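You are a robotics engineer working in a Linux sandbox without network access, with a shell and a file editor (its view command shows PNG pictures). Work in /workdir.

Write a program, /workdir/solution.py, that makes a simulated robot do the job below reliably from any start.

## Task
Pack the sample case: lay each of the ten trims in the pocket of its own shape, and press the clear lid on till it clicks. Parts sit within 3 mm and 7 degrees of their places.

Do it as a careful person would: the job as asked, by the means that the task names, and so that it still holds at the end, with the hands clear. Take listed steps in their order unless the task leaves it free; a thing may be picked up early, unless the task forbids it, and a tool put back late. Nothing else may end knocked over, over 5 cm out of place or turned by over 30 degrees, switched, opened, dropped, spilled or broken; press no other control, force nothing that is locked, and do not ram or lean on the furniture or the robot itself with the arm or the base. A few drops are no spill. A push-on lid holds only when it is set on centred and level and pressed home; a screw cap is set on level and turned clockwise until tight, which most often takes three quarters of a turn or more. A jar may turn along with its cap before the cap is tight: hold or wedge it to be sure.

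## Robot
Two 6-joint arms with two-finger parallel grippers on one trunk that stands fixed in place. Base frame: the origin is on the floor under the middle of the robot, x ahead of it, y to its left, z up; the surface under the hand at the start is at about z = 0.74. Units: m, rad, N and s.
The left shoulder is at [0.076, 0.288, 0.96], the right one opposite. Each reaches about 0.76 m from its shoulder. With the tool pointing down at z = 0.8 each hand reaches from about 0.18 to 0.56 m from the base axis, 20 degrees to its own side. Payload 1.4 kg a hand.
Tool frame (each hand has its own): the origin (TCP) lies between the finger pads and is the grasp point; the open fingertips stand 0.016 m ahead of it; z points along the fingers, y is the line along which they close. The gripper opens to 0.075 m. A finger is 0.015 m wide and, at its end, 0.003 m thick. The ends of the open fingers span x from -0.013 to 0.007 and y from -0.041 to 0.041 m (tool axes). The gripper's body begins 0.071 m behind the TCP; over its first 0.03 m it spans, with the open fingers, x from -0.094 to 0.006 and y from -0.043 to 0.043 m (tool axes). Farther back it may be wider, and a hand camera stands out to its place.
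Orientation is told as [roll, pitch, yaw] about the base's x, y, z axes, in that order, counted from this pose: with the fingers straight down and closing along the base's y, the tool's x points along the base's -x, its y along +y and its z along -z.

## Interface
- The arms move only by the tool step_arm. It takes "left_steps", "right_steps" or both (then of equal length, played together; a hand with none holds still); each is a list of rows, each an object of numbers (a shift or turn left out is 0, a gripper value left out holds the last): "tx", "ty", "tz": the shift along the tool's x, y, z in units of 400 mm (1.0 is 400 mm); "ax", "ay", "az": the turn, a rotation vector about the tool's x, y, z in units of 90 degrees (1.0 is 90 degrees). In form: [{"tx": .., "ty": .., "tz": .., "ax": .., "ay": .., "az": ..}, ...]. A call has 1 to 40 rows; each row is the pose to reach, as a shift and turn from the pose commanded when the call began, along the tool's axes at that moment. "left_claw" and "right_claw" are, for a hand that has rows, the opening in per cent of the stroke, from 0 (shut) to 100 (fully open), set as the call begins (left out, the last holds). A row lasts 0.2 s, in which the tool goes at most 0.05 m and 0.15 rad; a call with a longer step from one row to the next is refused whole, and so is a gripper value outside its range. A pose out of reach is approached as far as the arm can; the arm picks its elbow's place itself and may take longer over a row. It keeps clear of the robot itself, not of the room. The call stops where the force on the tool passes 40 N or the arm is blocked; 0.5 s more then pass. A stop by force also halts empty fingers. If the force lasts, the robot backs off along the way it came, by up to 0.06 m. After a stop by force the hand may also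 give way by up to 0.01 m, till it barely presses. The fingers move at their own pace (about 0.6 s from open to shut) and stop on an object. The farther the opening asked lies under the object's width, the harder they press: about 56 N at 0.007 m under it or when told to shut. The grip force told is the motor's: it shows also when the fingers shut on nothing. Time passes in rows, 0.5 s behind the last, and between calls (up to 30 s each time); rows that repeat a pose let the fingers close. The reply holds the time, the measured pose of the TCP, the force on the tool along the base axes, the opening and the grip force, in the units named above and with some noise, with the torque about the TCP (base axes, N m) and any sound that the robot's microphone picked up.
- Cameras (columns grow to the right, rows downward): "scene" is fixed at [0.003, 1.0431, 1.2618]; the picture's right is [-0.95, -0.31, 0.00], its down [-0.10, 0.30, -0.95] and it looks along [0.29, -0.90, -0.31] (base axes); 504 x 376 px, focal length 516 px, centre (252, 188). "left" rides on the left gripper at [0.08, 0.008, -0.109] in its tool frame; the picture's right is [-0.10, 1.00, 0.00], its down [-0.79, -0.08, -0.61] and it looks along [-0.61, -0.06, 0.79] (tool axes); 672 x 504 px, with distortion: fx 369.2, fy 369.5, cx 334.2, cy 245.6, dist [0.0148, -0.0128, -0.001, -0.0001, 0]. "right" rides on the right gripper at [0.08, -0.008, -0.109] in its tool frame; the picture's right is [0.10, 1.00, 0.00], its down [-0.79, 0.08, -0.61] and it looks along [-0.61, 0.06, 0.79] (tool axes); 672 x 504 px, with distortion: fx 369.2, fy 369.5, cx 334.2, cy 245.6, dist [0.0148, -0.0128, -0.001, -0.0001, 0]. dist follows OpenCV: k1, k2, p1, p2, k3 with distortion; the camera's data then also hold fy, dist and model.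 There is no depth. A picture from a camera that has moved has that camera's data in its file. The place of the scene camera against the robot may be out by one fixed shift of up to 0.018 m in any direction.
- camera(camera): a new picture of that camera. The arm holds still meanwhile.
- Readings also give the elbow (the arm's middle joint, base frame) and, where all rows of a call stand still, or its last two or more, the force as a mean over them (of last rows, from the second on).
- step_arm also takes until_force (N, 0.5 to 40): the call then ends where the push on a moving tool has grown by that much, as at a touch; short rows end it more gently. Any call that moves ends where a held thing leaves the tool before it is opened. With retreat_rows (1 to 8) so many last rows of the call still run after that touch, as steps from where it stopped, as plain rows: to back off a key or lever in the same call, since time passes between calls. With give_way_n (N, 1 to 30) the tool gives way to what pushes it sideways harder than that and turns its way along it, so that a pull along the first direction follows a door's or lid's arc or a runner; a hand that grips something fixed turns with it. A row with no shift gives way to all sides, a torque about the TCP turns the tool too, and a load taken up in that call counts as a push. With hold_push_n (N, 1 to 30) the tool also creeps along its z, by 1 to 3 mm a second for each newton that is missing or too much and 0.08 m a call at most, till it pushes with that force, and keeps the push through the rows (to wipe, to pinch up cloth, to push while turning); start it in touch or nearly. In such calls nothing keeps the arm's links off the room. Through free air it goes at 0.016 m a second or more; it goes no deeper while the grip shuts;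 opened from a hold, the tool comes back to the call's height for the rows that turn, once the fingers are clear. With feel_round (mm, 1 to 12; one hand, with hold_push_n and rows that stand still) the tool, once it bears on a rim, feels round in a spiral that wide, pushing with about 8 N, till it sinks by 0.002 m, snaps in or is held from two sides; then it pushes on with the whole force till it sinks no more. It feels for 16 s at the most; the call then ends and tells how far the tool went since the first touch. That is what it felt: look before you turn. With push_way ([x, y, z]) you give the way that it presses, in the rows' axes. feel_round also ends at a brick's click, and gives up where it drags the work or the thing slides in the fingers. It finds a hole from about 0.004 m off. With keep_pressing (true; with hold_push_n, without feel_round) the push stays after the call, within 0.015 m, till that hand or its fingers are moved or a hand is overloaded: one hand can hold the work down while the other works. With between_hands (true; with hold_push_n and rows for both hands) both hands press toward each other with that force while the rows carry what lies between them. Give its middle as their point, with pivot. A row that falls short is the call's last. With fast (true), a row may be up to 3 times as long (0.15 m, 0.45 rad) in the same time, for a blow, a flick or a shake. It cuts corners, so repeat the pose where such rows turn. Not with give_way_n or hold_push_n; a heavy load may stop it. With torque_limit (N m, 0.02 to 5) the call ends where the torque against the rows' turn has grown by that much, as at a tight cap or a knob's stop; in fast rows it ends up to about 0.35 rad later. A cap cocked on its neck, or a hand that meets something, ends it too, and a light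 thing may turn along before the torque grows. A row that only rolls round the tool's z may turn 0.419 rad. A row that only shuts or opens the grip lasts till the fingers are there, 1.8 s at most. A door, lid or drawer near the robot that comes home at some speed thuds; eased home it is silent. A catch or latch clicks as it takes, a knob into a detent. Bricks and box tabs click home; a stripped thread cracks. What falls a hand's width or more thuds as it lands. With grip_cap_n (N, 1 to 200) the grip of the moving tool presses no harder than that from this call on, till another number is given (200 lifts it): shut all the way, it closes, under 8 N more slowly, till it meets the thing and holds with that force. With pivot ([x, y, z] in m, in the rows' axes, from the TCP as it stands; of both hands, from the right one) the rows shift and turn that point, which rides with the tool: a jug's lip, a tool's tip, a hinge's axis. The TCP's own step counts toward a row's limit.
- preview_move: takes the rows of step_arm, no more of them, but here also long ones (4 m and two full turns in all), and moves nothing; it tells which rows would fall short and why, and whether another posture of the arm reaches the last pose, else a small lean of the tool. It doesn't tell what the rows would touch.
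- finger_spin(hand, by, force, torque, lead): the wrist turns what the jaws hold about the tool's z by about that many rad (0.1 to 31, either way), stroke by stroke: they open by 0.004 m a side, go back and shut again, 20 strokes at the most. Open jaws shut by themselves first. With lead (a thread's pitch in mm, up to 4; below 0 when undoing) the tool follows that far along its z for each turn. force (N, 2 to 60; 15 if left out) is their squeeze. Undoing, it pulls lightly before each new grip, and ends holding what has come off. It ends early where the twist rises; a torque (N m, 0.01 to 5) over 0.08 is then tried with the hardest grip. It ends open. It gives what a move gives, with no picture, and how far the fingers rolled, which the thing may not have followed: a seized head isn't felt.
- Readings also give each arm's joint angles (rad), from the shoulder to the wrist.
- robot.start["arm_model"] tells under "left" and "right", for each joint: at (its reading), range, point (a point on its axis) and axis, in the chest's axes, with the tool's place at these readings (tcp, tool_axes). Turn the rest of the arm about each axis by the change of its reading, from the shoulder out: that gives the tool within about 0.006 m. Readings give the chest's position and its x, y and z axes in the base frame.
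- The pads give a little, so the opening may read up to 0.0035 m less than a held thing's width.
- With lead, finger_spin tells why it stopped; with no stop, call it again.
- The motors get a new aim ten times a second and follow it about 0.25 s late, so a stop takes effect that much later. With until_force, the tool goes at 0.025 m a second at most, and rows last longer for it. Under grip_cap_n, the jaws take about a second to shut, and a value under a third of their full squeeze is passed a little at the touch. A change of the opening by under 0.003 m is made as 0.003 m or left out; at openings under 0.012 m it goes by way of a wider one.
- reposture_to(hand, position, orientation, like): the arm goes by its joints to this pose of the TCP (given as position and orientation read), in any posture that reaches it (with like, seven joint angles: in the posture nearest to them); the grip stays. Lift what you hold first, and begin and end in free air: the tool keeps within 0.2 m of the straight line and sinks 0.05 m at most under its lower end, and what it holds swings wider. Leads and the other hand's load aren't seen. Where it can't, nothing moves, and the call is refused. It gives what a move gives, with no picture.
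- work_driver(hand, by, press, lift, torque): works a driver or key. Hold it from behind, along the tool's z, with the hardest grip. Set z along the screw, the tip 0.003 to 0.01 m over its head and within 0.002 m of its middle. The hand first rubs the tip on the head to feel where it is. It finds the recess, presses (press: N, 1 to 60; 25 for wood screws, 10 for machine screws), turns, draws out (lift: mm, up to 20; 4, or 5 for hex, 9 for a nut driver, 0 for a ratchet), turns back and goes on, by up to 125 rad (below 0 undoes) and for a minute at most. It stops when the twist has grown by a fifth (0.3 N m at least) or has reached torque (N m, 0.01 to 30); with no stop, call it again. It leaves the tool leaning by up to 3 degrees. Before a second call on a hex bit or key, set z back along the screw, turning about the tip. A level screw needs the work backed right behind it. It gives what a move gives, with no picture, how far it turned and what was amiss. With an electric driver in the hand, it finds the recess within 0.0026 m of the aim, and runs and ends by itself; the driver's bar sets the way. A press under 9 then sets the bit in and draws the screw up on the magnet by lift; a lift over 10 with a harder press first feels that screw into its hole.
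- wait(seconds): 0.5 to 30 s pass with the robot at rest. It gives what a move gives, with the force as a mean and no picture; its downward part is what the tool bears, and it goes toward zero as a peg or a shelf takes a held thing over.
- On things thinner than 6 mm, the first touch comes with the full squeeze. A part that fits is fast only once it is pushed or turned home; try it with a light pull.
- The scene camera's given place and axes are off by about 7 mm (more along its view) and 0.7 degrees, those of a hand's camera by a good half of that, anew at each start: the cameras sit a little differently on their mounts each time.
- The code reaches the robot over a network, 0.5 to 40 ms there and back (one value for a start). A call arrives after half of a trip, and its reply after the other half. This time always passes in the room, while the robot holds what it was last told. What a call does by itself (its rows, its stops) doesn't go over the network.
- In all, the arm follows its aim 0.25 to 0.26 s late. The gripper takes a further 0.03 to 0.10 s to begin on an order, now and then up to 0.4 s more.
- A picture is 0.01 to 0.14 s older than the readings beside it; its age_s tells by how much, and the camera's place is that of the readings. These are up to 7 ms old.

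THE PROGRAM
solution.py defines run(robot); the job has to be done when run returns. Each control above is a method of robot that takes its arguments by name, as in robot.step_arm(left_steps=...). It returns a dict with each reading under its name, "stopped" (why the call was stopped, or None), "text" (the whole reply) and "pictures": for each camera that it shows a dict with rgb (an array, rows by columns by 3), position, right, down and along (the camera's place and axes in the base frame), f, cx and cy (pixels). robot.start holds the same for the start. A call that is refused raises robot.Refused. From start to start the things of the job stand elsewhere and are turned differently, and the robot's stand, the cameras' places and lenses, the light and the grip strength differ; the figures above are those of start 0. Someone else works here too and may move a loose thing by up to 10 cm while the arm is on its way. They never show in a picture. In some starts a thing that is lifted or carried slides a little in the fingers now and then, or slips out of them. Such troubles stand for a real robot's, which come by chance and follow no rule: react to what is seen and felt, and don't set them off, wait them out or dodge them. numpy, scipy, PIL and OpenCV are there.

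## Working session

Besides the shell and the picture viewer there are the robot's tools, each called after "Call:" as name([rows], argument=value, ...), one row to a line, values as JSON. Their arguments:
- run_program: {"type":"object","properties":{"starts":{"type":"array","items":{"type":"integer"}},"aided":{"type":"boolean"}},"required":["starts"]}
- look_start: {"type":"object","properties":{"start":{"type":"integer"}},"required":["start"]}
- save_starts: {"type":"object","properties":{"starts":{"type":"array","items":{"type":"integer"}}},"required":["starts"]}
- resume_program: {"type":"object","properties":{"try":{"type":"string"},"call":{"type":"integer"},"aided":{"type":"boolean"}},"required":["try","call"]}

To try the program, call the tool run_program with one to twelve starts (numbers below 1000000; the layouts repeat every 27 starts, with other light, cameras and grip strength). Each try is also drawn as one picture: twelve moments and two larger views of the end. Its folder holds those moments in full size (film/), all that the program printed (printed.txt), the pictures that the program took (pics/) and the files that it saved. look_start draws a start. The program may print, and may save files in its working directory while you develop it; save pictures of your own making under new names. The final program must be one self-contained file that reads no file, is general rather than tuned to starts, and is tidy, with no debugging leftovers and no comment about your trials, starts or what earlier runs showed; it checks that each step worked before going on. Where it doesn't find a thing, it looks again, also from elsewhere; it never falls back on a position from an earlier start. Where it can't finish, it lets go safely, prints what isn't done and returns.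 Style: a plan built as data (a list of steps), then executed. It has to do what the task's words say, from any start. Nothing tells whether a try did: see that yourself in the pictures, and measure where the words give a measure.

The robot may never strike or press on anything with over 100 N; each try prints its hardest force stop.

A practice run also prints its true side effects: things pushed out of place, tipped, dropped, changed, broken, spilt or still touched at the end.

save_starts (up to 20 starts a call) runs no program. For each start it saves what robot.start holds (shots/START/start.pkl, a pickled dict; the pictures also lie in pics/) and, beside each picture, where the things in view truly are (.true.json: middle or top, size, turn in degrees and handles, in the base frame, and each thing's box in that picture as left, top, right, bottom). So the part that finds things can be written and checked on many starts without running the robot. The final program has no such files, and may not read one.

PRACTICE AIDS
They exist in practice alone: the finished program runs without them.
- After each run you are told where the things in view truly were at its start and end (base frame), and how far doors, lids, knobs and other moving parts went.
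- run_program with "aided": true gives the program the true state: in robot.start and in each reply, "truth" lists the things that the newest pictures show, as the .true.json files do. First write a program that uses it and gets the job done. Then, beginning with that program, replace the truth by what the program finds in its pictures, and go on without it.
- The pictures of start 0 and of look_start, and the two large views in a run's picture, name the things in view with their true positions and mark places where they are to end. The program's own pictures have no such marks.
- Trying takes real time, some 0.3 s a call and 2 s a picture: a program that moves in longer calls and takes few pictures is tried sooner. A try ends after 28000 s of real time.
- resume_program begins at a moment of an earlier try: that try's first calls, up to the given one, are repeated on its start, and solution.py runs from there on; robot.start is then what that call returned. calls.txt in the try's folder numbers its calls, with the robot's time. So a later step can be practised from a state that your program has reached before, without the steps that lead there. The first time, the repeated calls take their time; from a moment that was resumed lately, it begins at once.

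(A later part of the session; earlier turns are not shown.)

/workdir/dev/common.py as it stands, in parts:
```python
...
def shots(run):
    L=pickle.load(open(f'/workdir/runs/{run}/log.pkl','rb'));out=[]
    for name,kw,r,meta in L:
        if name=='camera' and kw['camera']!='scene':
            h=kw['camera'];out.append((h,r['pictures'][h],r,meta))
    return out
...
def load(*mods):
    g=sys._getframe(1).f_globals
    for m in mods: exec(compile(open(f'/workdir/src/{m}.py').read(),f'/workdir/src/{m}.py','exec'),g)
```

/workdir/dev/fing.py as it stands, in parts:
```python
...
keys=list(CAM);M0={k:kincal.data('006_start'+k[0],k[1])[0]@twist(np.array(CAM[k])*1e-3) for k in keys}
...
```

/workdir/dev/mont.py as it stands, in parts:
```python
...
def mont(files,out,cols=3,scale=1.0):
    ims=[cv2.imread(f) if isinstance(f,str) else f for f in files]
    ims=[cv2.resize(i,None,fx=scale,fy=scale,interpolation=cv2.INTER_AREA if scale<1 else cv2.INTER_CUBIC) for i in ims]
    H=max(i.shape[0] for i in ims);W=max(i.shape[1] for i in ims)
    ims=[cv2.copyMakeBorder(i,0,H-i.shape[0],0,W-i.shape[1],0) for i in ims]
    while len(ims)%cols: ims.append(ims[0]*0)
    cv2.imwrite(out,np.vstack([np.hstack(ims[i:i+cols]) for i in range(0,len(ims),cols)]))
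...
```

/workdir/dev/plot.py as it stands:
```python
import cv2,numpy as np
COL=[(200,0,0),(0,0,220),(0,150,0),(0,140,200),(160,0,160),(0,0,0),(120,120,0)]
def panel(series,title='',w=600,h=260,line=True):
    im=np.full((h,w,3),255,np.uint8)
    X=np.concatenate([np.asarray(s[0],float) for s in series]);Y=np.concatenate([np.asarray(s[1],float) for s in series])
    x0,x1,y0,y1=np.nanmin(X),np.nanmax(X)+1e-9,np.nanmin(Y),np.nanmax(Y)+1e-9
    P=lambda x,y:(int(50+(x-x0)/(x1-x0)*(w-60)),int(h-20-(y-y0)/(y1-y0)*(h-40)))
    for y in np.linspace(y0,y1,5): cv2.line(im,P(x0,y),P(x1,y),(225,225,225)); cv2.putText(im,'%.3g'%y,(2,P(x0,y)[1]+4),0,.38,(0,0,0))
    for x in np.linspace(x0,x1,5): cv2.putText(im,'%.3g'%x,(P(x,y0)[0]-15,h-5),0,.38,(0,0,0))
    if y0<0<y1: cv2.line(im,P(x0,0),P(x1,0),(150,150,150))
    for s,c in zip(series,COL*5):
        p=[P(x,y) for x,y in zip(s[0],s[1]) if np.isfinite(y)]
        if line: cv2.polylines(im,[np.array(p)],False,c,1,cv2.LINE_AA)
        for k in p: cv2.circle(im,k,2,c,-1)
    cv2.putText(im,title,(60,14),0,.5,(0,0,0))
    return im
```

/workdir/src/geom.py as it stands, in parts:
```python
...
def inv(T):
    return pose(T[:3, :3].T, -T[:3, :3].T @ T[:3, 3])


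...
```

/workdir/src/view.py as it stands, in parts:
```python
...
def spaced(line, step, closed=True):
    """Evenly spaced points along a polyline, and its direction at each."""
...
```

```bash
cd /workdir && cat src/shapes.py src/view.py src/exp_base.py dev/common.py
```

```text
# ------------------------------------------------------- the things' shapes
# Outlines are in millimetres and run anticlockwise.


def rounded(corners, radius):
    corners = np.array(corners, float)
    points = []
    for i, (b, r) in enumerate(zip(corners, np.broadcast_to(radius, len(corners)))):
        u, v = corners[i - 1] - b, corners[(i + 1) % len(corners)] - b
        u, v = u / np.linalg.norm(u), v / np.linalg.norm(v)
        half = math.acos(u @ v) / 2
        centre = b + (u + v) / np.linalg.norm(u + v) * r / math.sin(half)
        spoke = b + u * r / math.tan(half) - centre
        sweep = math.pi - 2 * half
        points += [centre + rz(a)[:2, :2] @ spoke for a in np.linspace(0, sweep, 2 + int(sweep / 0.45))]
    return np.array(points)


def mirrored(right_half, radius):
    return rounded(list(right_half) + [(-x, y) for x, y in right_half[::-1] if x], radius)


def slot(x, y, w, h, radius=0.8):
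    return mirrored([(w / 2, -h / 2), (w / 2, h / 2)], radius) + (x, y)


def arc(x, y, r, start, end, n):
    a = np.radians(np.linspace(start, end, n))
    return np.c_[x + r * np.cos(a), y + r * np.sin(a)]


def ellipse(x, y, w, h):
    return arc(0, 0, 0.5, 0, 350, 36) * (w, h) + (x, y)


def arch(r, foot, corner):
    return np.r_[arc(0, -3, r, 0, 180, 19), arc(corner - r, foot + corner, corner, 180, 270, 5),
                 arc(r - corner, foot + corner, corner, 270, 360, 5)]


def hook_outline():
    return np.r_[arc(0, 13, 10, -66.4, 246.4, 31), [(-4, -12)], arc(-14, -14, 2, 90, 180, 5),
                 arc(-14, -22, 2, 180, 270, 5), arc(14, -22, 2, 270, 360, 5), arc(14, -14, 2, 0, 90, 5), [(4, -12)]]


@dataclass
class Trim:
    name: str
    pocket: tuple       # its place on the insert, mm
    height: float       # m
    colour: tuple
    outline: np.ndarray
    holes: list
    grips: tuple        # (direction of the closing line in degrees, point on it in mm)
    symmetry: int = 1


TRIMS = [
    Trim("strap buckle", (-100, 31), 0.012, (45, 45, 48),
         mirrored([(15, -24), (17, -8), (17, 6), (12, 24)], 2),
         [slot(0, -18.5, 23, 4), slot(0, 18.5, 18, 4), slot(11.25, -0.5, 4.5, 13, 1.5), slot(-11.25, -0.5, 4.5, 13, 1.5)],
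         ((0, (0, -1)), (90, (0, 0)))),
    Trim("round ring", (-50, 31), 0.010, (50, 150, 140), ellipse(0, 0, 34, 34), [ellipse(0, 0, 22, 22)],
         ((0, (0, 0)),), 36),
    Trim("wedge cord lock", (0, 31), 0.013, (55, 90, 170), mirrored([(13.5, -18), (7, 18)], 3),
         [ellipse(0, -6, 10, 10), slot(0, 9, 5, 8)], ((90, (0, 0)), (0, (0, -3)))),
    Trim("strap slider", (50, 31), 0.010, (225, 220, 215), slot(0, 0, 33, 24, 3), [slot(0, 5, 25, 6), slot(0, -5, 25, 6)],
         ((90, (0, 0)), (0, (0, 0))), 2),
    Trim("triangle ring", (100, 31), 0.010, (215, 170, 50), mirrored([(20, -14), (0, 22)], 4.5),
         [mirrored([(11.55, -9), (0, 11.8)], 1.5)], ((90, (0, 1.6)), (29, (-3.1, -3.6)), (151, (3.1, -3.6)))),
    Trim("oval cord lock", (-100, -31), 0.013, (200, 60, 55), ellipse(0, 0, 32, 19),
         [ellipse(6.5, 0, 6.5, 6.5), ellipse(-6.5, 0, 6.5, 6.5)], ((90, (0, 0)), (0, (0, 0))), 2),
    Trim("strap hook", (-50, -31), 0.010, (135, 70, 165), hook_outline(), [slot(0, -18, 25, 5), ellipse(0, 13, 11, 11)],
         ((90, (0, -0.5)), (0, (0, -1)))),
    Trim("half-round ring", (0, -31), 0.010, (225, 115, 45), arch(17, -14, 2), [arch(12, -9, 1.5)],
         ((90, (0, 0)), (0, (0, -6)))),
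    Trim("ladder lock", (50, -31), 0.010, (140, 140, 145), mirrored([(16.5, -19), (16.5, 12), (8, 21)], 2),
         [slot(0, y, 25, 5) for y in (-12.5, -3.5, 5.5)], ((0, (0, 0)), (90, (0, 1)))),
    Trim("bell cord end", (100, -31), 0.014, (70, 150, 80), mirrored([(10, -12), (9, 2), (4.5, 12)], 2),
         [ellipse(0, 5, 5, 5)], ((0, (0, -4)), (90, (0, 0)))),
]

# ------------------------------------------------------------------ pictures


class View:
    """One picture of a hand camera. Poses named `seen` are in the camera's frame."""

    def __init__(self, picture):
        self.rgb = np.asarray(picture["rgb"], np.float32)
        self.grey = self.rgb.mean(2)
        self.size = np.array(self.grey.shape[::-1])
        self.focal = np.array([picture["f"], picture.get("fy", picture["f"])])
        self.centre = np.array([picture["cx"], picture["cy"]])
        self.dist = np.array(picture.get("dist", np.zeros(5)), float)
        self.clear = np.ones(self.grey.shape, np.uint8)

    def project(self, P):
        xy = np.clip(P[..., :2] / np.maximum(P[..., 2:], 1e-3), -1.6, 1.6)
        x, y = xy[..., 0], xy[..., 1]
        k1, k2, p1, p2, k3 = self.dist
        r = x * x + y * y
        gain = 1 + r * (k1 + r * (k2 + r * k3))
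        bent = np.stack([x * gain + 2 * p1 * x * y + p2 * (r + 2 * x * x),
                         y * gain + p1 * (r + 2 * y * y) + 2 * p2 * x * y], -1)
        return np.where(P[..., 2:] > 0.01, bent * self.focal + self.centre, -1000.0)

    def rays(self, uv):
        K = np.array([[self.focal[0], 0, self.centre[0]], [0, self.focal[1], self.centre[1]], [0, 0, 1]])
        xy = cv2.undistortPoints(np.asarray(uv, float).reshape(-1, 1, 2), K, self.dist)[:, 0]
        return np.c_[xy, np.ones(len(xy))]

    def onto(self, uv, seen, height=0.0):
        """Where the rays of these pixels meet the plane z = height of a frame."""
        eye = inv(seen)
        d = self.rays(uv) @ eye[:3, :3].T
        return eye[:3, 3] + d * ((height - eye[2, 3]) / np.minimum(d[:, 2], -1e-3))[:, None]

    def fill(self, mask, P, value, grow=0):
        """Paints a polygon, given in the camera's frame, into a mask."""
        if np.all(P[:, 2] > 0.011):
            polygon = [np.round(self.project(P) * 16).astype(np.int32)]
            cv2.fillPoly(mask, polygon, value, shift=4)
            if grow:
                cv2.polylines(mask, polygon, True, value, 2 * grow, shift=4)

    def fill_hull(self, mask, P, value, grow=0):
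        P = P[P[:, 2] > 0.011]
        if len(P) > 2:
            order = cv2.convexHull(self.project(P).astype(np.float32), returnPoints=False)[:, 0]
            self.fill(mask, P[order], value, grow)


def sample(image, uv, how=cv2.INTER_LINEAR):
    uv = np.asarray(uv, np.float32)
    shape = uv.shape[:-1]
    count = int(np.prod(shape))
    if count == 0:
        return np.zeros(shape + image.shape[2:], image.dtype)
    padded = np.zeros((-(-count // 1024) * 1024, 2), np.float32)
    padded[:count] = uv.reshape(-1, 2)
    out = cv2.remap(image, padded.reshape(-1, 1024, 2), None, how)
    return out.reshape((-1,) + image.shape[2:])[:count].reshape(shape + image.shape[2:])


def spaced(line, step, closed=True):
    """Evenly spaced points along a polyline, and its direction at each."""
    line = np.asarray(line, float)
    if closed:
        line = np.r_[line, line[:1]]
    run = np.r_[0, np.cumsum(np.linalg.norm(np.diff(line, axis=0), axis=1))]
    n = max(2, int(run[-1] / step))
    at = (np.arange(n) + 0.5) * run[-1] / n

    def along(s):
        return np.stack([np.interp(s, run, column) for column in line.T], 1)

    way = along(at + step / 4) - along(at - step / 4)
    return along(at), way / np.linalg.norm(way, axis=1, keepdims=True)


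def level_edges(outline, z, step, flip=False):
    """Edge samples (point, direction) of an outline in mm at height z. Seen from
    above, the side to the right of the direction is the outside unless flipped."""
    points, way = spaced(outline[::-1] if flip else outline, step)
    return np.c_[points / 1000, np.full(len(points), z), way, np.zeros(len(points))]


def edge_frames(view, seen, edges):
    """Pixel, unit normal (to the right of the direction) and camera point of each sample."""
    P = apply(seen, edges[:, :3])
    uv = view.project(P)
    way = view.project(P + 1e-4 * edges[:, 3:6] @ seen[:3, :3].T) - uv
    way /= np.linalg.norm(way, axis=1, keepdims=True) + 1e-12
    return uv, np.c_[-way[:, 1], way[:, 0]], P


def find_edges(image, clear, uv, normal, reach, signed):
    """Offset along the normal to the best edge, its strength, and whether it could be looked for.
    A signed edge must grow brighter along the normal."""
    steps = np.arange(-reach - 1, reach + 1.01, 0.5)
    line = uv[:, None] + steps[:, None] * normal[:, None]
    aside = np.c_[normal[:, 1], -normal[:, 0]][:, None] * 0.7
    profile = sum(sample(image, line + k * aside, cv2.INTER_CUBIC) for k in (-1, 0, 1)) / 3
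    visible = sample(clear, line[:, [0, len(steps) // 2, -1]], cv2.INTER_NEAREST).min(1) > 0
    slope = profile[:, 2:] - profile[:, :-2]
    if not signed:
        slope = np.sqrt((slope ** 2).mean(2))
    left, mid, right = slope[:, :-2], slope[:, 1:-1], slope[:, 2:]
    merit = np.where((mid >= left) & (mid > right), mid * np.exp(-0.5 * (steps[2:-2] / reach) ** 2), 0)
    rows, best = np.arange(len(uv)), merit.argmax(1)
    a, b, c = left[rows, best], mid[rows, best], right[rows, best]
    offset = steps[best + 2] + 0.25 * np.clip((a - c) / np.minimum(a - 2 * b + c, -1e-6), -1, 1)
    return offset, np.where(merit[rows, best] > 0, b, 0.0), visible


@dataclass
class Fit:
    seen: np.ndarray
    share: float = 0.0      # of the visible samples, those that lie on an edge
    count: int = 0          # samples that lie on an edge
    cover: float = 0.0      # of all samples, those that are visible
    spread: np.ndarray = field(default_factory=lambda: np.eye(6))


def fit_edges(view, seen, edges_at, reaches, sigma, prior=None, signed=False, clear=None, faint=5.0):
    """Moves a model onto the picture's edges. `sigma` holds it to the prior pose, in the model's own axes."""
    image = view.grey if signed else view.rgb
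    clear = view.clear if clear is None else clear
    prior = seen if prior is None else prior
    hold = np.diag(1 / np.square(sigma))
    fit = Fit(seen)
    for reach in reaches:
        edges = edges_at(seen)
        uv, normal, P = edge_frames(view, seen, edges)
        offset, strength, visible = find_edges(image, clear, uv, normal, reach, signed)
        found = visible & (strength > faint)
        if found.sum() < 8:
            return Fit(seen)
        nf = normal * view.focal / P[:, 2:]
        pull = np.c_[nf, -(nf * P[:, :2]).sum(1) / P[:, 2]] @ seen[:3, :3]
        J = np.c_[pull, np.cross(edges[:, :3], pull)]
        trust = found * np.minimum(1, strength / (3 * faint))
        away, step, scale = untwist(inv(prior) @ seen), np.zeros(6), 0.3 * reach
        for soft in (3, 1.5, 1, 1):
            weight = trust / (1 + ((offset - J @ step) / (soft * scale)) ** 2) ** 2 / (1.6 * scale) ** 2
            information = J.T @ (J * weight[:, None]) + hold
            step = np.linalg.solve(information, J.T @ (weight * offset) - hold @ away)
        seen = seen @ twist(step)
        on_edge = found & (np.abs(offset - J @ step) < 0.6)
        fit = Fit(seen, on_edge.sum() / visible.sum(), int(on_edge.sum()), visible.mean(), np.linalg.inv(information))
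    return fit

import pickle
class Rec:
    def __init__(s, robot):
        s.r = robot; s.log = [('start', {}, robot.start, {})]
        s.last = robot.start
        s.cmd = {h: read_pose(robot.start, h) for h in SIDE}
    def call(s, name, note=None, **kw):
        try:
            r = getattr(s.r, name)(**kw)
        except s.r.Refused as e:
            print('REFUSED', name, e); return None
        if 'left_position' in r: s.last = r
        s.log.append((name, kw, r, dict(note=note, cmd={h: s.cmd[h].copy() for h in SIDE})))
        return r
    def save(s):
        pickle.dump(s.log, open('log.pkl', 'wb'))
    def rows(s, h, Ts):
        out = []
        for T in Ts:
            v = untwist(inv(s.cmd[h]) @ T)
            out.append(dict(zip(('tx','ty','tz','ax','ay','az'), [float(x) for x in np.r_[v[:3]/.4, v[3:]/(math.pi/2)]])))
        return out
    def go(s, h, T, hold=1, step=.03, astep=.12, note=None, **kw):
        A = s.cmd[h]; v = untwist(inv(A) @ T)
        n = max(1, int(math.ceil(max(np.linalg.norm(v[:3])/step, np.linalg.norm(v[3:])/astep))))
        Ts = [blend(A, T, (i+1)/n) for i in range(n)] + [T]*hold
        rows = s.rows(h, Ts); s.cmd[h] = T
        r = s.call('step_arm', note=note, **{h+'_steps': rows}, **kw)
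        if r is None: s.cmd[h] = A
        elif r['stopped']: print('STOP', r['stopped'])
        return r
    def q(s, h): return joints_from_reading(h, s.last[h+'_joint angles'])
    def goq(s, h, q, **kw): return s.go(h, forward(h, q), **kw)
    def cq(s, h): return inverse(h, s.cmd[h], -1)
    def mq(s, h): return inverse(h, read_pose(s.last, h), -1)
    def goj(s, h, T, **kw):
        a, b = s.cq(h), inverse(h, T)
        n = int(max(np.abs(a-b).sum()/.11, np.linalg.norm(T[:3,3]-s.cmd[h][:3,3])/.03))+1
        Ts = [forward(h, a+(b-a)*(i+1)/n) for i in range(n)]
        for i,t in enumerate(Ts[:-1]): t[2,3] += .02*math.sin(math.pi*(i+1)/n)
        Ts += [T]*2
        while Ts:
            part, Ts = Ts[:38], Ts[38:]
            rows = s.rows(h, part); old = s.cmd[h]; s.cmd[h] = part[-1]
            r = s.call('step_arm', **{h+'_steps': rows}, **kw)
            if r is None: s.cmd[h] = old; return
            if r['stopped']: print(r['stopped'])
        return r
import sys,pickle,json,glob,os
sys.path+=['/workdir/dev','/workdir/src']
from geom import *
from mont import mont
from plot import panel
np.set_printoptions(precision=3,suppress=True,linewidth=200)
def shots(run):
    L=pickle.load(open(f'/workdir/runs/{run}/log.pkl','rb'));out=[]
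    for name,kw,r,meta in L:
        if name=='camera' and kw['camera']!='scene':
            h=kw['camera'];out.append((h,r['pictures'][h],r,meta))
    return out
def Kof(p): return np.array([[p['f'],0,p['cx']],[0,p['fy'],p['cy']],[0,0,1]])
def proj(p,Pc):
    x=Pc[...,0]/Pc[...,2];y=Pc[...,1]/Pc[...,2];k1,k2,p1,p2,k3=p['dist'];r=x*x+y*y;g=1+r*(k1+r*(k2+r*k3))
    return np.stack([p['f']*(x*g+2*p1*x*y+p2*(r+2*x*x))+p['cx'],p['fy']*(y*g+p1*(r+2*y*y)+2*p2*x*y)+p['cy']],-1)
def ortho(p,Tco,z,xr,yr,res,img=None):
    X,Y=np.meshgrid(np.arange(xr[0]+res/2,xr[1],res),np.arange(yr[1]-res/2,yr[0],-res))
    Pc=apply(Tco,np.stack([X,Y,X*0+z],-1));ok=(Pc[...,2]>.02)&(np.hypot(Pc[...,0],Pc[...,1])<1.3*Pc[...,2])
    uv=proj(p,Pc).astype(np.float32);uv[~ok]=-99
    return cv2.remap(p['rgb'] if img is None else img,uv[...,0],uv[...,1],cv2.INTER_CUBIC),uv
def load(*mods):
    g=sys._getframe(1).f_globals
    for m in mods: exec(compile(open(f'/workdir/src/{m}.py').read(),f'/workdir/src/{m}.py','exec'),g)
```

```bash
cd /workdir && cat dev/kincal.py dev/fing.py dev/layouts.py dev/mont.py dev/plot.py; cat shots/0/pics/000_left.true.json | head -60; ls shots/0/pics; python -c "
import pickle
s=pickle.load(open('shots/0/start.pkl','rb'));print(s.keys()); print({k:v for k,v in s['pictures']['left'].items() if k!='rgb'})"
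```

```text
from common import *
from scipy.optimize import least_squares
curves,depth,TT=pickle.load(open('out/ba3.pkl','rb'))
def data(run,h):
    L=pickle.load(open(f'runs/{run}/log.pkl','rb'));out=[];i=-1
    mounts=[]
    for name,kw,r,meta in L:
        if 'left_position' in r:last=r
        if name=='camera':
            i+=1
            if kw['camera']==h:
                C=camera_pose(r['pictures'][h]);mounts.append(untwist(inv(read_pose(last,h))@C))
                if (run,i) in TT: out.append([C,TT[run,i][0],inverse(h,meta['cmd'][h],-1),last])
    M=twist(np.median(mounts,0))
    for o in out:o[0]=inverse(h,o[0]@inv(M),-1)
    return M,out
def torques(h,q):
    T,P,A=chain(h,q);g=np.array([0,0,-9.81])
    ms=[(1.2,(P[1]+P[2])/2,2),(1.0,(P[2]+P[3])/2,3),(.45,(P[3]+P[4])/2,4),(.4,P[4],5),(.8,apply(T,(-.04,0,-.10)),6)]
    return np.array([sum(m*np.cross(c-P[j],g)@A[j] for m,c,k in ms if j<k) for j in range(6)])
if __name__=='__main__':
  for run,Tc in (('006_start0',flat(.33,-.01,.761,-np.pi/2)),('006_start6',flat(.256,.121,.761,np.radians(91)))):
    for h in SIDE:
        M,D=data(run,h);qm=np.mean([d[0] for d in D],0)
        tau=[torques(h,d[0]) for d in D];sg=[np.tanh((d[2]-d[0])/.005) for d in D];er=[(d[2]-d[0])/[.0085,.025,.02,.019,.014,.016] for d in D]
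        for name,use in (('offs',[0,0,0,0,0]),('g+sign',[1,1,0,0,0]),('g+lin',[1,0,0,1,0]),('g+s+gear',[1,1,0,0,1]),('g+s+gs',[1,1,1,0,0])):
            def res(x):
                r=[]
                for d,t,s,e in zip(D,tau,sg,er):
                    q=d[0]+x[:6]+x[18:24]*t*use[0]+x[24:30]*(s*use[1]+e*use[3])+x[30:36]*(np.tanh(t/.05)*use[2]+(d[0]-qm)*use[4])
                    C=forward(h,q)@M@twist(x[6:12]);true=Tc@twist(x[12:18])@inv(d[1])
                    e=untwist(inv(C@inv(M))@true@inv(M));r.append(e*[1e3,1e3,1e3,200,200,200])
                return np.r_[np.ravel(r),x[:6]*3,x[6:9]*100,x[9:12]*20,x[12:15]*100,x[15:17]*3000,x[17]*30,x[18:]*10]
            f=least_squares(res,np.zeros(36),loss='soft_l1');r=res(f.x)[:len(D)*6].reshape(-1,6)
            print(run[-1],h[0],len(D),'%9s'%name,np.round(np.sqrt((r**2).mean(0))*[1,1,1,5,5,5],2),np.round(f.x[30:]*1e3,1) if use[2]+use[4] else '')
            if name=='g+sign':print('       q',np.round(f.x[:6]*1e3),'cam',np.round(f.x[6:12]*1e3,1),'case',np.round(f.x[12:18]*1e3,1),'\n       g',np.round(f.x[18:24]*1e3,1),'play',np.round(f.x[24:30]*1e3,1))
from common import *
load('shapes','view')
from scipy.optimize import least_squares
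import kincal
CAM={('0','left'):[-0.4,0.8,4.,-2.,-1.9,2.2],('0','right'):[0.5,5.2,-5.,1.7,4.2,1.8],('6','left'):[1.8,0.9,0.7,5.6,6.4,-1.3],('6','right'):[3.6,-3.2,0.6,-0.3,9.1,-6.6]}
keys=list(CAM);M0={k:kincal.data('006_start'+k[0],k[1])[0]@twist(np.array(CAM[k])*1e-3) for k in keys}
V=[]
for run in('007_start0','006_start0','006_start6'):
    L=pickle.load(open(f'runs/{run}/log.pkl','rb'));n=0
    for name,kw,r,meta in L:
        if 'left_position' in r:last=r
        if name=='camera' and meta['note']!='hand':
            h=kw['camera'];n+=1
            if run[2]=='7' or n%5<2: V.append((keys.index((run[-1],h)),View(r['pictures'][h]),last[h+'_width']))
X=np.array([(6,23,-60),(6,17,-45),(6,11.5,-28),(6,6,-9),(5,2,16),(5,0,16),(-4,0,16),(-16,0,3),(-30,.5,-15),(-55,1,-42)],float)
D=np.zeros((4,6));X0=X.copy()
def pts(X):
    P=[];
    for i in range(len(X)-1):
        n=max(2,int(np.linalg.norm(X0[i+1]-X0[i])/1.5));t=(np.arange(n)+.5)/n;P.append(np.c_[X[i]+t[:,None]*(X[i+1]-X[i]),np.tile((X[i+1]-X[i])/np.linalg.norm(X[i+1]-X[i]),(n,1))])
    return np.vstack(P)
def edges(X,w):
    P=pts(X);P[:,:3]/=1e3;P[:,1]+=w/2;Q=P*[1,-1,1,-1,1,-1];return np.r_[P,Q]
for it,reach in enumerate((14,10,7,5,3,2,2,1.5)):
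    obs=[]
    for k,v,w in V:
        E=edges(X,w);uv,n,_=edge_frames(v,inv(twist(D[k])@M0[keys[k]]),E);o,s,vis=find_edges(v.grey,v.clear,uv,n,reach,True)
        ok=vis&(s>6)
        if w<.025: N=len(E)//2;inner=np.tile(np.arange(N)>=len(pts(X[:5])),2);ok&=~inner
        obs.append((ok,uv+n*o[:,None],n))
    def res(x):
        X=x[:30].reshape(-1,3);D=x[30:].reshape(4,6)*1e-3;r=[];S=[inv(twist(D[k])@M0[keys[k]]) for k in range(4)]
        for (k,v,w),(ok,q,n) in zip(V,obs): r.append(((v.project(apply(S[k],edges(X,w)[ok,:3]))-q[ok])*n[ok]).sum(1)*.3)
        return np.r_[np.concatenate(r),(X-X0).ravel()*.08,X[5:7,1]*5,(D*[700,700,700,200,200,200]).ravel()]
    f=least_squares(res,np.r_[X.ravel(),D.ravel()*1e3],loss='cauchy',f_scale=.08*reach,max_nfev=8);X=f.x[:30].reshape(-1,3);D=f.x[30:].reshape(4,6)*1e-3
    print(it,np.median(abs(f.fun))/.3,len(f.fun))
print(np.round(X,2).tolist());print(D*1e3)
ims=[]
for i in (0,11):
    k,v,w=V[i];im=cv2.resize(v.rgb[...,::-1].astype(np.uint8),None,fx=2,fy=2,interpolation=cv2.INTER_CUBIC)
    for u in v.project(apply(inv(twist(D[k])@M0[keys[k]]),edges(X,w)[:,:3])): cv2.circle(im,tuple(int(a*2+1) for a in u),1,(0,255,0),-1)
    ims.append(im[340:900,100:1340])
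mont(ims,'out/m.png',1)
import json,glob,pickle,cv2,numpy as np
ims=[]
for s in range(27):
    T={}
    for f in glob.glob(f'shots/{s}/pics/*.true.json'):
        for t in json.load(open(f))['things']: T[t['name']]=t
    d=pickle.load(open(f'shots/{s}/start.pkl','rb'))
    im=np.full((280,400,3),255,np.uint8)
    P=lambda x,y:(int(200-y*330),int(280-x*330))
    for n,t in T.items():
        c=np.array(t['centre'][:2]);a=np.radians(t['yaw']);R=np.array([[np.cos(a),-np.sin(a)],[np.sin(a),np.cos(a)]])
        q=[c+R@(np.array(k)*t['size'][:2]/2) for k in [(1,1),(1,-1),(-1,-1),(-1,1)]]
        col=(0,0,0) if n=='sample case' else (255,0,0) if 'lid' in n else (0,0,255) if any(k in n for k in['strap','cord','ladder','round ring','triangle']) else (0,160,0)
        cv2.polylines(im,[np.array([P(*p) for p in q])],True,col)
    for h in ('left','right'): cv2.circle(im,P(*d[h+'_position'][:2]),3,(0,0,0),-1)
    for y in(.3,-.3): cv2.circle(im,P(.06,y),5,(0,0,0),1)
    cv2.putText(im,str(s),(5,20),0,.6,(0,0,0)); cv2.rectangle(im,(0,0),(399,279),(128,128,128))
    ims.append(im)
    c=T['sample case'];l=T.get('sample case lid')
    tr=[t for n,t in T.items() if any(k in n for k in['strap','cord','ladder','round ring','triangle'])]
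    print(s,c['centre'],c['yaw'],l and l['centre'],l and l['yaw'],len(tr),'maxreach %.3f'%max(min(np.hypot(t['centre'][0]-.06,t['centre'][1]-y) for y in(.3,-.3)) for t in tr),'min %.3f'%min(min(np.hypot(t['centre'][0]-.06,t['centre'][1]-y) for y in(.3,-.3)) for t in tr),np.round(d['left_position'],2),np.round(d['right_position'],2),d['chest position'],c['foot_top_z'], d['pictures']['scene']['position'],d['pictures']['left']['f'])
ims.append(ims[0]*0+255)
cv2.imwrite('out/layouts.png',np.vstack([np.hstack(ims[i*4:i*4+4]) for i in range(7)]))
import cv2,numpy as np,sys
def mont(files,out,cols=3,scale=1.0):
    ims=[cv2.imread(f) if isinstance(f,str) else f for f in files]
    ims=[cv2.resize(i,None,fx=scale,fy=scale,interpolation=cv2.INTER_AREA if scale<1 else cv2.INTER_CUBIC) for i in ims]
    H=max(i.shape[0] for i in ims);W=max(i.shape[1] for i in ims)
    ims=[cv2.copyMakeBorder(i,0,H-i.shape[0],0,W-i.shape[1],0) for i in ims]
    while len(ims)%cols: ims.append(ims[0]*0)
    cv2.imwrite(out,np.vstack([np.hstack(ims[i:i+cols]) for i in range(0,len(ims),cols)]))
if __name__=='__main__':
    mont(sys.argv[4:],sys.argv[1],int(sys.argv[2]),float(sys.argv[3]))
import cv2,numpy as np
COL=[(200,0,0),(0,0,220),(0,150,0),(0,140,200),(160,0,160),(0,0,0),(120,120,0)]
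def panel(series,title='',w=600,h=260,line=True):
    im=np.full((h,w,3),255,np.uint8)
    X=np.concatenate([np.asarray(s[0],float) for s in series]);Y=np.concatenate([np.asarray(s[1],float) for s in series])
    x0,x1,y0,y1=np.nanmin(X),np.nanmax(X)+1e-9,np.nanmin(Y),np.nanmax(Y)+1e-9
    P=lambda x,y:(int(50+(x-x0)/(x1-x0)*(w-60)),int(h-20-(y-y0)/(y1-y0)*(h-40)))
    for y in np.linspace(y0,y1,5): cv2.line(im,P(x0,y),P(x1,y),(225,225,225)); cv2.putText(im,'%.3g'%y,(2,P(x0,y)[1]+4),0,.38,(0,0,0))
    for x in np.linspace(x0,x1,5): cv2.putText(im,'%.3g'%x,(P(x,y0)[0]-15,h-5),0,.38,(0,0,0))
    if y0<0<y1: cv2.line(im,P(x0,0),P(x1,0),(150,150,150))
    for s,c in zip(series,COL*5):
        p=[P(x,y) for x,y in zip(s[0],s[1]) if np.isfinite(y)]
        if line: cv2.polylines(im,[np.array(p)],False,c,1,cv2.LINE_AA)
        for k in p: cv2.circle(im,k,2,c,-1)
    cv2.putText(im,title,(60,14),0,.5,(0,0,0))
    return im
{"time_s": 0.0, "things": [{"name": "sample case", "centre": [0.33, -0.01, 0.75], "size": [0.27, 0.144, 0.021], "yaw": -90.0, "tilt": 0, "foot_top_z": [0.74, 0.761], "box": [-14, -17, 364, 217]}, {"name": "strap buckle", "centre": [0.515, 0.177, 0.746], "size": [0.034, 0.048, 0.012], "yaw": 119.0, "tilt": 0, "foot_top_z": [0.74, 0.752], "box": [401, 230, 440, 275]}, {"name": "round ring", "centre": [0.385, -0.207, 0.745], "size": [0.034, 0.034, 0.01], "yaw": 162.0, "tilt": 0, "foot_top_z": [0.74, 0.75], "box": [-9, 193, 38, 229]}, {"name": "wedge cord lock", "centre": [0.29, -0.184, 0.746], "size": [0.026, 0.036, 0.013], "yaw": 99.0, "tilt": 0, "foot_top_z": [0.74, 0.753], "box": [-14, 105, -3, 123]}, {"name": "strap slider", "centre": [0.602, 0.2, 0.745], "size": [0.033, 0.024, 0.01], "yaw": -86.0, "tilt": 0, "foot_top_z": [0.74, 0.75], "box": [428, 294, 447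, 316]}, {"name": "triangle ring", "centre": [0.314, -0.24, 0.745], "size": [0.034, 0.031, 0.01], "yaw": -133.0, "tilt": 0, "foot_top_z": [0.74, 0.75]}, {"name": "oval cord lock", "centre": [0.587, 0.124, 0.746], "size": [0.032, 0.019, 0.013], "yaw": 111.0, "tilt": 0, "foot_top_z": [0.74, 0.753], "box": [368, 297, 394, 317]}, {"name": "strap hook", "centre": [0.495, -0.252, 0.745], "size": [0.032, 0.047, 0.01], "yaw": 153.0, "tilt": 0, "foot_top_z": [0.74, 0.75], "box": [14, 290, 67, 318]}, {"name": "half-round ring", "centre": [0.634, -0.012, 0.745], "size": [0.034, 0.028, 0.01], "yaw": -41.0, "tilt": 0, "foot_top_z": [0.74, 0.75], "box": [266, 335, 292, 359]}, {"name": "ladder lock", "centre": [0.616, -0.229, 0.745], "size": [0.033, 0.04, 0.01], "yaw": -61.0, "tilt": 0, "foot_top_z": [0.74, 0.75]}, {"name": "bell cord end", "centre": [0.219, 0.065, 0.747], "size": [0.019, 0.024, 0.014], "yaw": -86.0, "tilt": 0, "foot_top_z": [0.74, 0.754]}, {"name": "sample case lid", "centre": [0.484, -0.016, 0.764], "size": [0.258, 0.132, 0.048], "yaw": -90.0, "tilt": 0, "foot_top_z": [0.74, 0.788], "box": [87, 182, 371, 317]}, {"name": "drum hood", "centre": [0.285, -0.337, 0.75], "size": [0.059, 0.059, 0.02], "yaw": -90.0, "tilt": 0, "foot_top_z": [0.74, 0.76]}, {"name": "baffle ring", "centre": [0.38, -0.36, 0.749], "size": [0.059, 0.059, 0.018], "yaw": -90.0, "tilt": 0, "foot_top_z": [0.74, 0.758]}, {"name": "separator drum", "centre": [0.471, -0.358, 0.776], "size": [0.083, 0.06, 0.072], "yaw": -140.0, "tilt": 0, "foot_top_z": [0.74, 0.812]}, {"name": "blue toggle button", "centre": [0.324, 0.301, 0.759], "size": [0.023, 0.016, 0.028], "yaw": -90.0, "tilt": 0, "foot_top_z": [0.745, 0.773], "box": [562, 22, 611, 50]}]}000_left.json
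000_left.png
000_left.true.json
000_right.json
000_right.png
000_right.true.json
000_scene.json
000_scene.png
000_scene.true.json
dict_keys(['stopped', 'text', 'time', 'left_position', 'left_orientation', 'left_contact_force', 'left_torque', 'left_width', 'left_grasp_force', 'left_joint angles', 'left_elbow', 'right_position', 'right_orientation', 'right_contact_force', 'right_torque', 'right_width', 'right_grasp_force', 'right_joint angles', 'right_elbow', 'chest position', 'chest axes', 'pictures', 'arm_model'])
{'position': array([0.2451, 0.0914, 1.0663]), 'right': array([0.1086, 0.994 , 0.005 ]), 'down': array([ 0.7784, -0.0881,  0.6217]), 'along': array([ 0.6185, -0.0637, -0.7833]), 'f': 369.2, 'cx': 334.2, 'cy': 245.6, 'fy': 369.5, 'dist': array([ 0.0148, -0.0128, -0.001 , -0.0001,  0.    ]), 'model': 'radial', 'age_s': 0.052}
```

View /workdir/start0/pics/000_left.png

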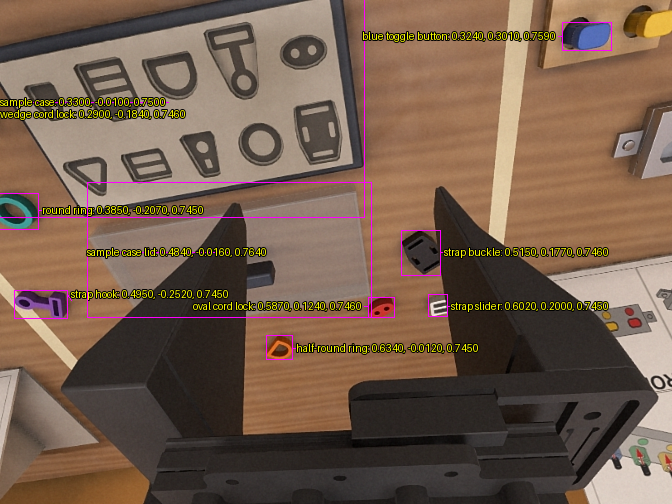

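View /workdir/start0/pics/000_scene.png

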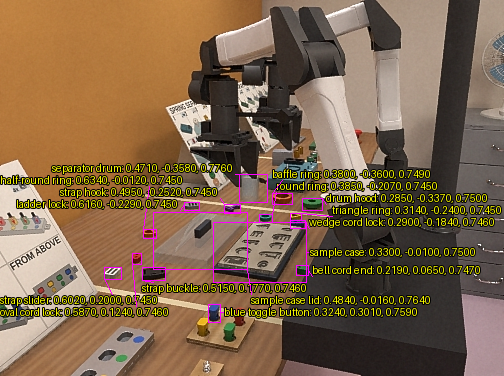

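```bash
cd /workdir && cat > dev/t.py <<'E'
from common import *
load('shapes','view')
R=pickle.load(open('out/rims.pkl','rb'))
def grown(o,c,n=48):
    a=np.arange(n)*2*np.pi/n;d=np.c_[np.cos(a),np.sin(a)]
    P=(o[:,None]+c*d).reshape(-1,2).astype(np.float32)
    return cv2.convexHull(P)[:,0]
for t in TRIMS:
    r=np.array(R[t.pocket]);h=grown(t.outline,1.8)
    p,_=spaced(r,.5)
    d=np.array([-cv2.pointPolygonTest(h,(float(x),float(y)),True) for x,y in p])
    print(t.name,len(r),d.min().round(2),d.mean().round(2),d.max().round(2))
ims=[cv2.imread(f'shots/{s}/pics/000_left.png') for s in range(0,27,2)][:12]
mont(ims,'out/m.png',4,.55)
E
python dev/t.py
```

```text
strap buckle 19 -0.48 -0.09 0.1
round ring 30 -0.2 -0.07 0.13
wedge cord lock 16 -0.66 -0.19 0.17
strap slider 18 -0.58 -0.24 0.1
triangle ring 19 -0.32 -0.05 0.17
oval cord lock 19 -0.38 -0.11 0.19
strap hook 19 -0.35 -0.02 0.2
half-round ring 22 -0.42 -0.14 0.1
ladder lock 17 -0.32 -0.05 0.12
bell cord end 19 -0.38 -0.16 0.07
```

View /workdir/out/m.png

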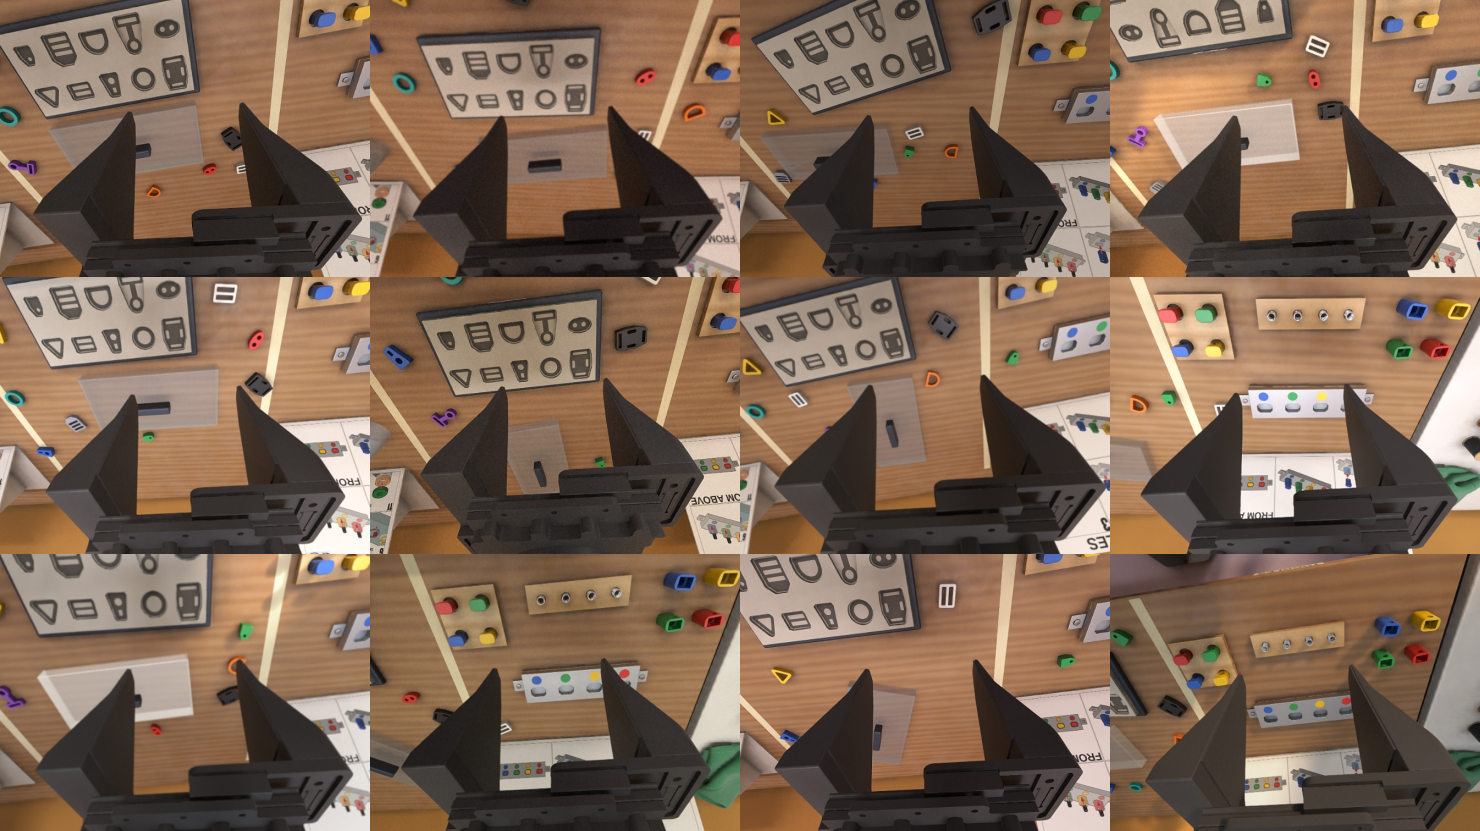

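```bash
cd /workdir && cat > dev/t.py <<'E'
from common import *
load('shapes','view')
S=shots('006_start0')
curves,depth,TT=pickle.load(open('out/ba3.pkl','rb'))
for i in range(len(S)):
    if ('006_start0',i) in TT: print(i,np.round(inv(TT['006_start0',i][0])[2,3],2),end='; ')
ii=sorted([i for i in range(len(S)) if ('006_start0',i) in TT],key=lambda i:inv(TT['006_start0',i][0])[2,3])
mont([S[i][1]['rgb'][...,::-1] for i in (ii[0],ii[6])],'out/m.png',2,1.1)
E
python dev/t.py; cat dev/ba.py | head -80
```

```text
0 0.22; 2 0.28; 3 0.26; 4 0.27; 5 0.24; 6 0.18; 7 0.15; 8 0.28; 10 0.22; 11 0.21; 12 0.19; 14 0.22; 16 0.2; 17 0.27; 18 0.3; 19 0.18; 21 0.19; 22 0.28; 24 0.18; 25 0.28; 26 0.18; 27 0.19; 28 0.24; 30 0.24; 32 0.19; 34 0.22; 35 0.19; 36 0.23; 38 0.21; 40 0.24; 42 0.23; 43 0.24; 44 0.16; 45 0.26; 46 0.19; 48 0.28; 49 0.19; 50 0.18; 51 0.21; 52 0.23; 54 0.25; 55 0.17; 56 0.21; 57 0.19; 58 0.19; 60 0.23; 61 0.25; 62 0.29; 64 0.23; 65 0.18; 66 0.25; 68 0.17; 69 0.25; 70 0.18; 71 0.19; from common import *
from scipy.ndimage import gaussian_filter1d
B=pickle.load(open('out/boot.pkl','rb'))
def gripmask(p):
    g=cv2.GaussianBlur(p['rgb'],(0,0),2).max(2);m=(g<72).astype(np.uint8);m[:170]=0;m=cv2.morphologyEx(m,cv2.MORPH_OPEN,np.ones((5,5)))
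    n,lab=cv2.connectedComponents(m);return cv2.dilate((lab==lab[480,330]).astype(np.uint8),np.ones((9,9)))
V=[]
for run in ('006_start0','006_start6'):
    for i,(h,p,_,_) in enumerate(shots(run)):
        if B[run,i][1]>.8:
            g=p['rgb'].astype(np.float32).mean(2)
            V.append(dict(key=(run,i),h=h,p=p,T=B[run,i][0],g=g,ok=1-gripmask(p)))
def mosaic(z,res=.0002,power=6,views=None):
    acc=0;W=0
    for v in views or V:
        o,uv=ortho(v['p'],v['T'],z,(-.14,.14),(-.075,.075),res)
        ok=cv2.remap(v['ok'],uv[...,0],uv[...,1],0).astype(np.float32)
        C=inv(v['T'])[:3,3];X,Y=np.meshgrid(np.arange(-.14+res/2,.14,res),np.arange(.075-res/2,-.075,-res))
        d=np.sqrt((X-C[0])**2+(Y-C[1])**2+C[2]**2);w=cv2.blur(cv2.erode(ok,np.ones((15,15))),(15,15))*(C[2]/d)**power/d**5
        acc=acc+o*w[...,None];W=W+w
    return (acc/(W[...,None]+1e-9)).astype(np.uint8)
def resample(c,step):
    c=np.r_[c,c[:1]];s=np.r_[0,np.cumsum(np.linalg.norm(np.diff(c,axis=0),axis=1))];t=np.linspace(0,s[-1],int(s[-1]/step),endpoint=False)
    return np.c_[np.interp(t,s,c[:,0]),np.interp(t,s,c[:,1])]
def normals(c):
    t=np.roll(c,-1,0)-np.roll(c,1,0);t/=np.linalg.norm(t,axis=1)[:,None];return np.c_[t[:,1],-t[:,0]]
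def measure(v,P,N,rng=3):
    T=v['T'];p=v['p'];Pc=apply(T,P);tan=np.c_[-N[:,1],N[:,0],0*N[:,0]]
    u=proj(p,Pc);t=proj(p,apply(T,P+1e-4*tan))-u;t/=np.linalg.norm(t,axis=1)[:,None];n=np.c_[t[:,1],-t[:,0]]
    s=((proj(p,apply(T,P+1e-4*N))-u)*n).sum(1);n*=np.sign(s)[:,None];s=abs(s)/1e-4
    k=np.arange(-rng-1,rng+1.01,.5);q=(u[:,None]+k[None,:,None]*n[:,None]).astype(np.float32)
    I=sum(cv2.remap(v['g'],q[...,0]+np.float32(a)*t[:,:1].astype('f'),q[...,1]+np.float32(a)*t[:,1:].astype('f'),cv2.INTER_CUBIC) for a in(-.7,0,.7))/3
    ok=(cv2.remap(v['ok'],q[...,0],q[...,1],0).min(1)>0)&(Pc[:,2]>.03)&(np.hypot(Pc[:,0],Pc[:,1])<1.3*Pc[:,2])
    G=I[:,2:]-I[:,:-2];j=np.argmax(G[:,1:-1],1)+1;r=np.arange(len(P));a,b,c=G[r,j-1],G[r,j],G[r,j+1]
    ok&=(b>8)&(b>=a)&(b>=c);e=k[j+1]+.5*.5*(a-c)/np.minimum(a-2*b+c,-1e-6)
    J=np.array([((proj(p,apply(T@twist(np.eye(6)[i]*1e-5),P))-u)*n).sum(1)/1e-5 for i in range(6)]).T
    return e,ok,J,s
if __name__=='__main__':
    res=.0002;m=mosaic(-.001,power=30);cv2.imwrite('out/m.png',m[...,::-1])
    g=cv2.GaussianBlur(m.astype(np.float32).mean(2),(0,0),1.5);bg=cv2.GaussianBlur(cv2.dilate(g,np.ones((201,201))),(0,0),30)
    cs,hi=cv2.findContours((g/bg>.73).astype(np.uint8),cv2.RETR_TREE,1)
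    tomm=lambda c:np.c_[(c[:,0,0]+.5)*res-.14,.075-(c[:,0,1]+.5)*res]
    top=max(range(len(cs)),key=lambda i:cv2.contourArea(cs[i]) if cv2.contourArea(cs[i])<9e5 else 0)
    curves=[]
    def add(c,kind,lightout):
        c=tomm(c)
        if cv2.contourArea(c.astype('f'),True)<0:c=c[::-1]
        c=resample(gaussian_filter1d(resample(c,.0002),2,axis=0,mode='wrap'),.0006);curves.append(dict(c=c,kind=kind,sign=lightout))
    add(cv2.convexHull(cs[top]),'edge',-1)
    for i in range(len(cs)):
        if hi[0,i,3]==top and cv2.contourArea(cs[i])>3000:
            add(cv2.convexHull(cs[i]),'rim',1)
            for j in range(len(cs)):
                if hi[0,j,3]==i and cv2.contourArea(cs[j])>200 and cv2.contourArea(cs[j])/cv2.contourArea(cv2.convexHull(cs[j]))>.9: add(cs[j],'hole',-1)
    print([(c['kind'],len(c['c'])) for c in curves])
    depth=.003
    for it in range(14):
        P=np.vstack([np.c_[c['c'],np.full(len(c['c']),-depth if c['kind']=='hole' else 0)] for c in curves])
        N=np.vstack([np.c_[normals(c['c'])*c['sign'],np.zeros(len(c['c']))] for c in curves]);hole=P[:,2]<0
        num=np.zeros(len(P));den=num+1e-9;dn=0;dd=0;rms=[]
        for v in V:
            for k in range(3 if it<3 else 2):
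                e,ok,J,s=measure(v,P,N,3 if it<4 else 1.5);sc=1.5 if it<4 else .5;w=ok/(1+(e/sc)**2)**2
                x=np.linalg.solve(J.T@(J*w[:,None])+np.eye(6),J.T@(w*e));v['T']=v['T']@twist(x)
            e=e-J@x;num+=w*s*e;den+=w*s*s;rms.append(np.sqrt((w*e*e).sum()/w.sum()));v['rms']=rms[-1]
            jd=-J[:,2]*hole;jd=jd-J@np.linalg.solve(J.T@(J*w[:,None])+np.eye(6),J.T@(w*jd));dn+=(w*jd*e).sum();dd+=(w*jd*jd).sum()
        depth+=dn/dd*1.2;off=num/den;k=0
        for c in curves:
            n=len(c['c']);c['c']=resample(c['c']+N[k:k+n,:2]*gaussian_filter1d(off[k:k+n],.7,mode='wrap')[:,None],.0006);k+=n
        print(it,'depth',depth,'rms',np.median(rms),np.max(rms),np.abs(off).mean())
    pickle.dump((curves,depth,{v['key']:(v['T'],v['rms']) for v in V}),open('out/ba.pkl','wb'))
    mont([mosaic(0,power=4)[...,::-1],mosaic(-depth,power=25)[...,::-1]],'out/m.png',1)
```

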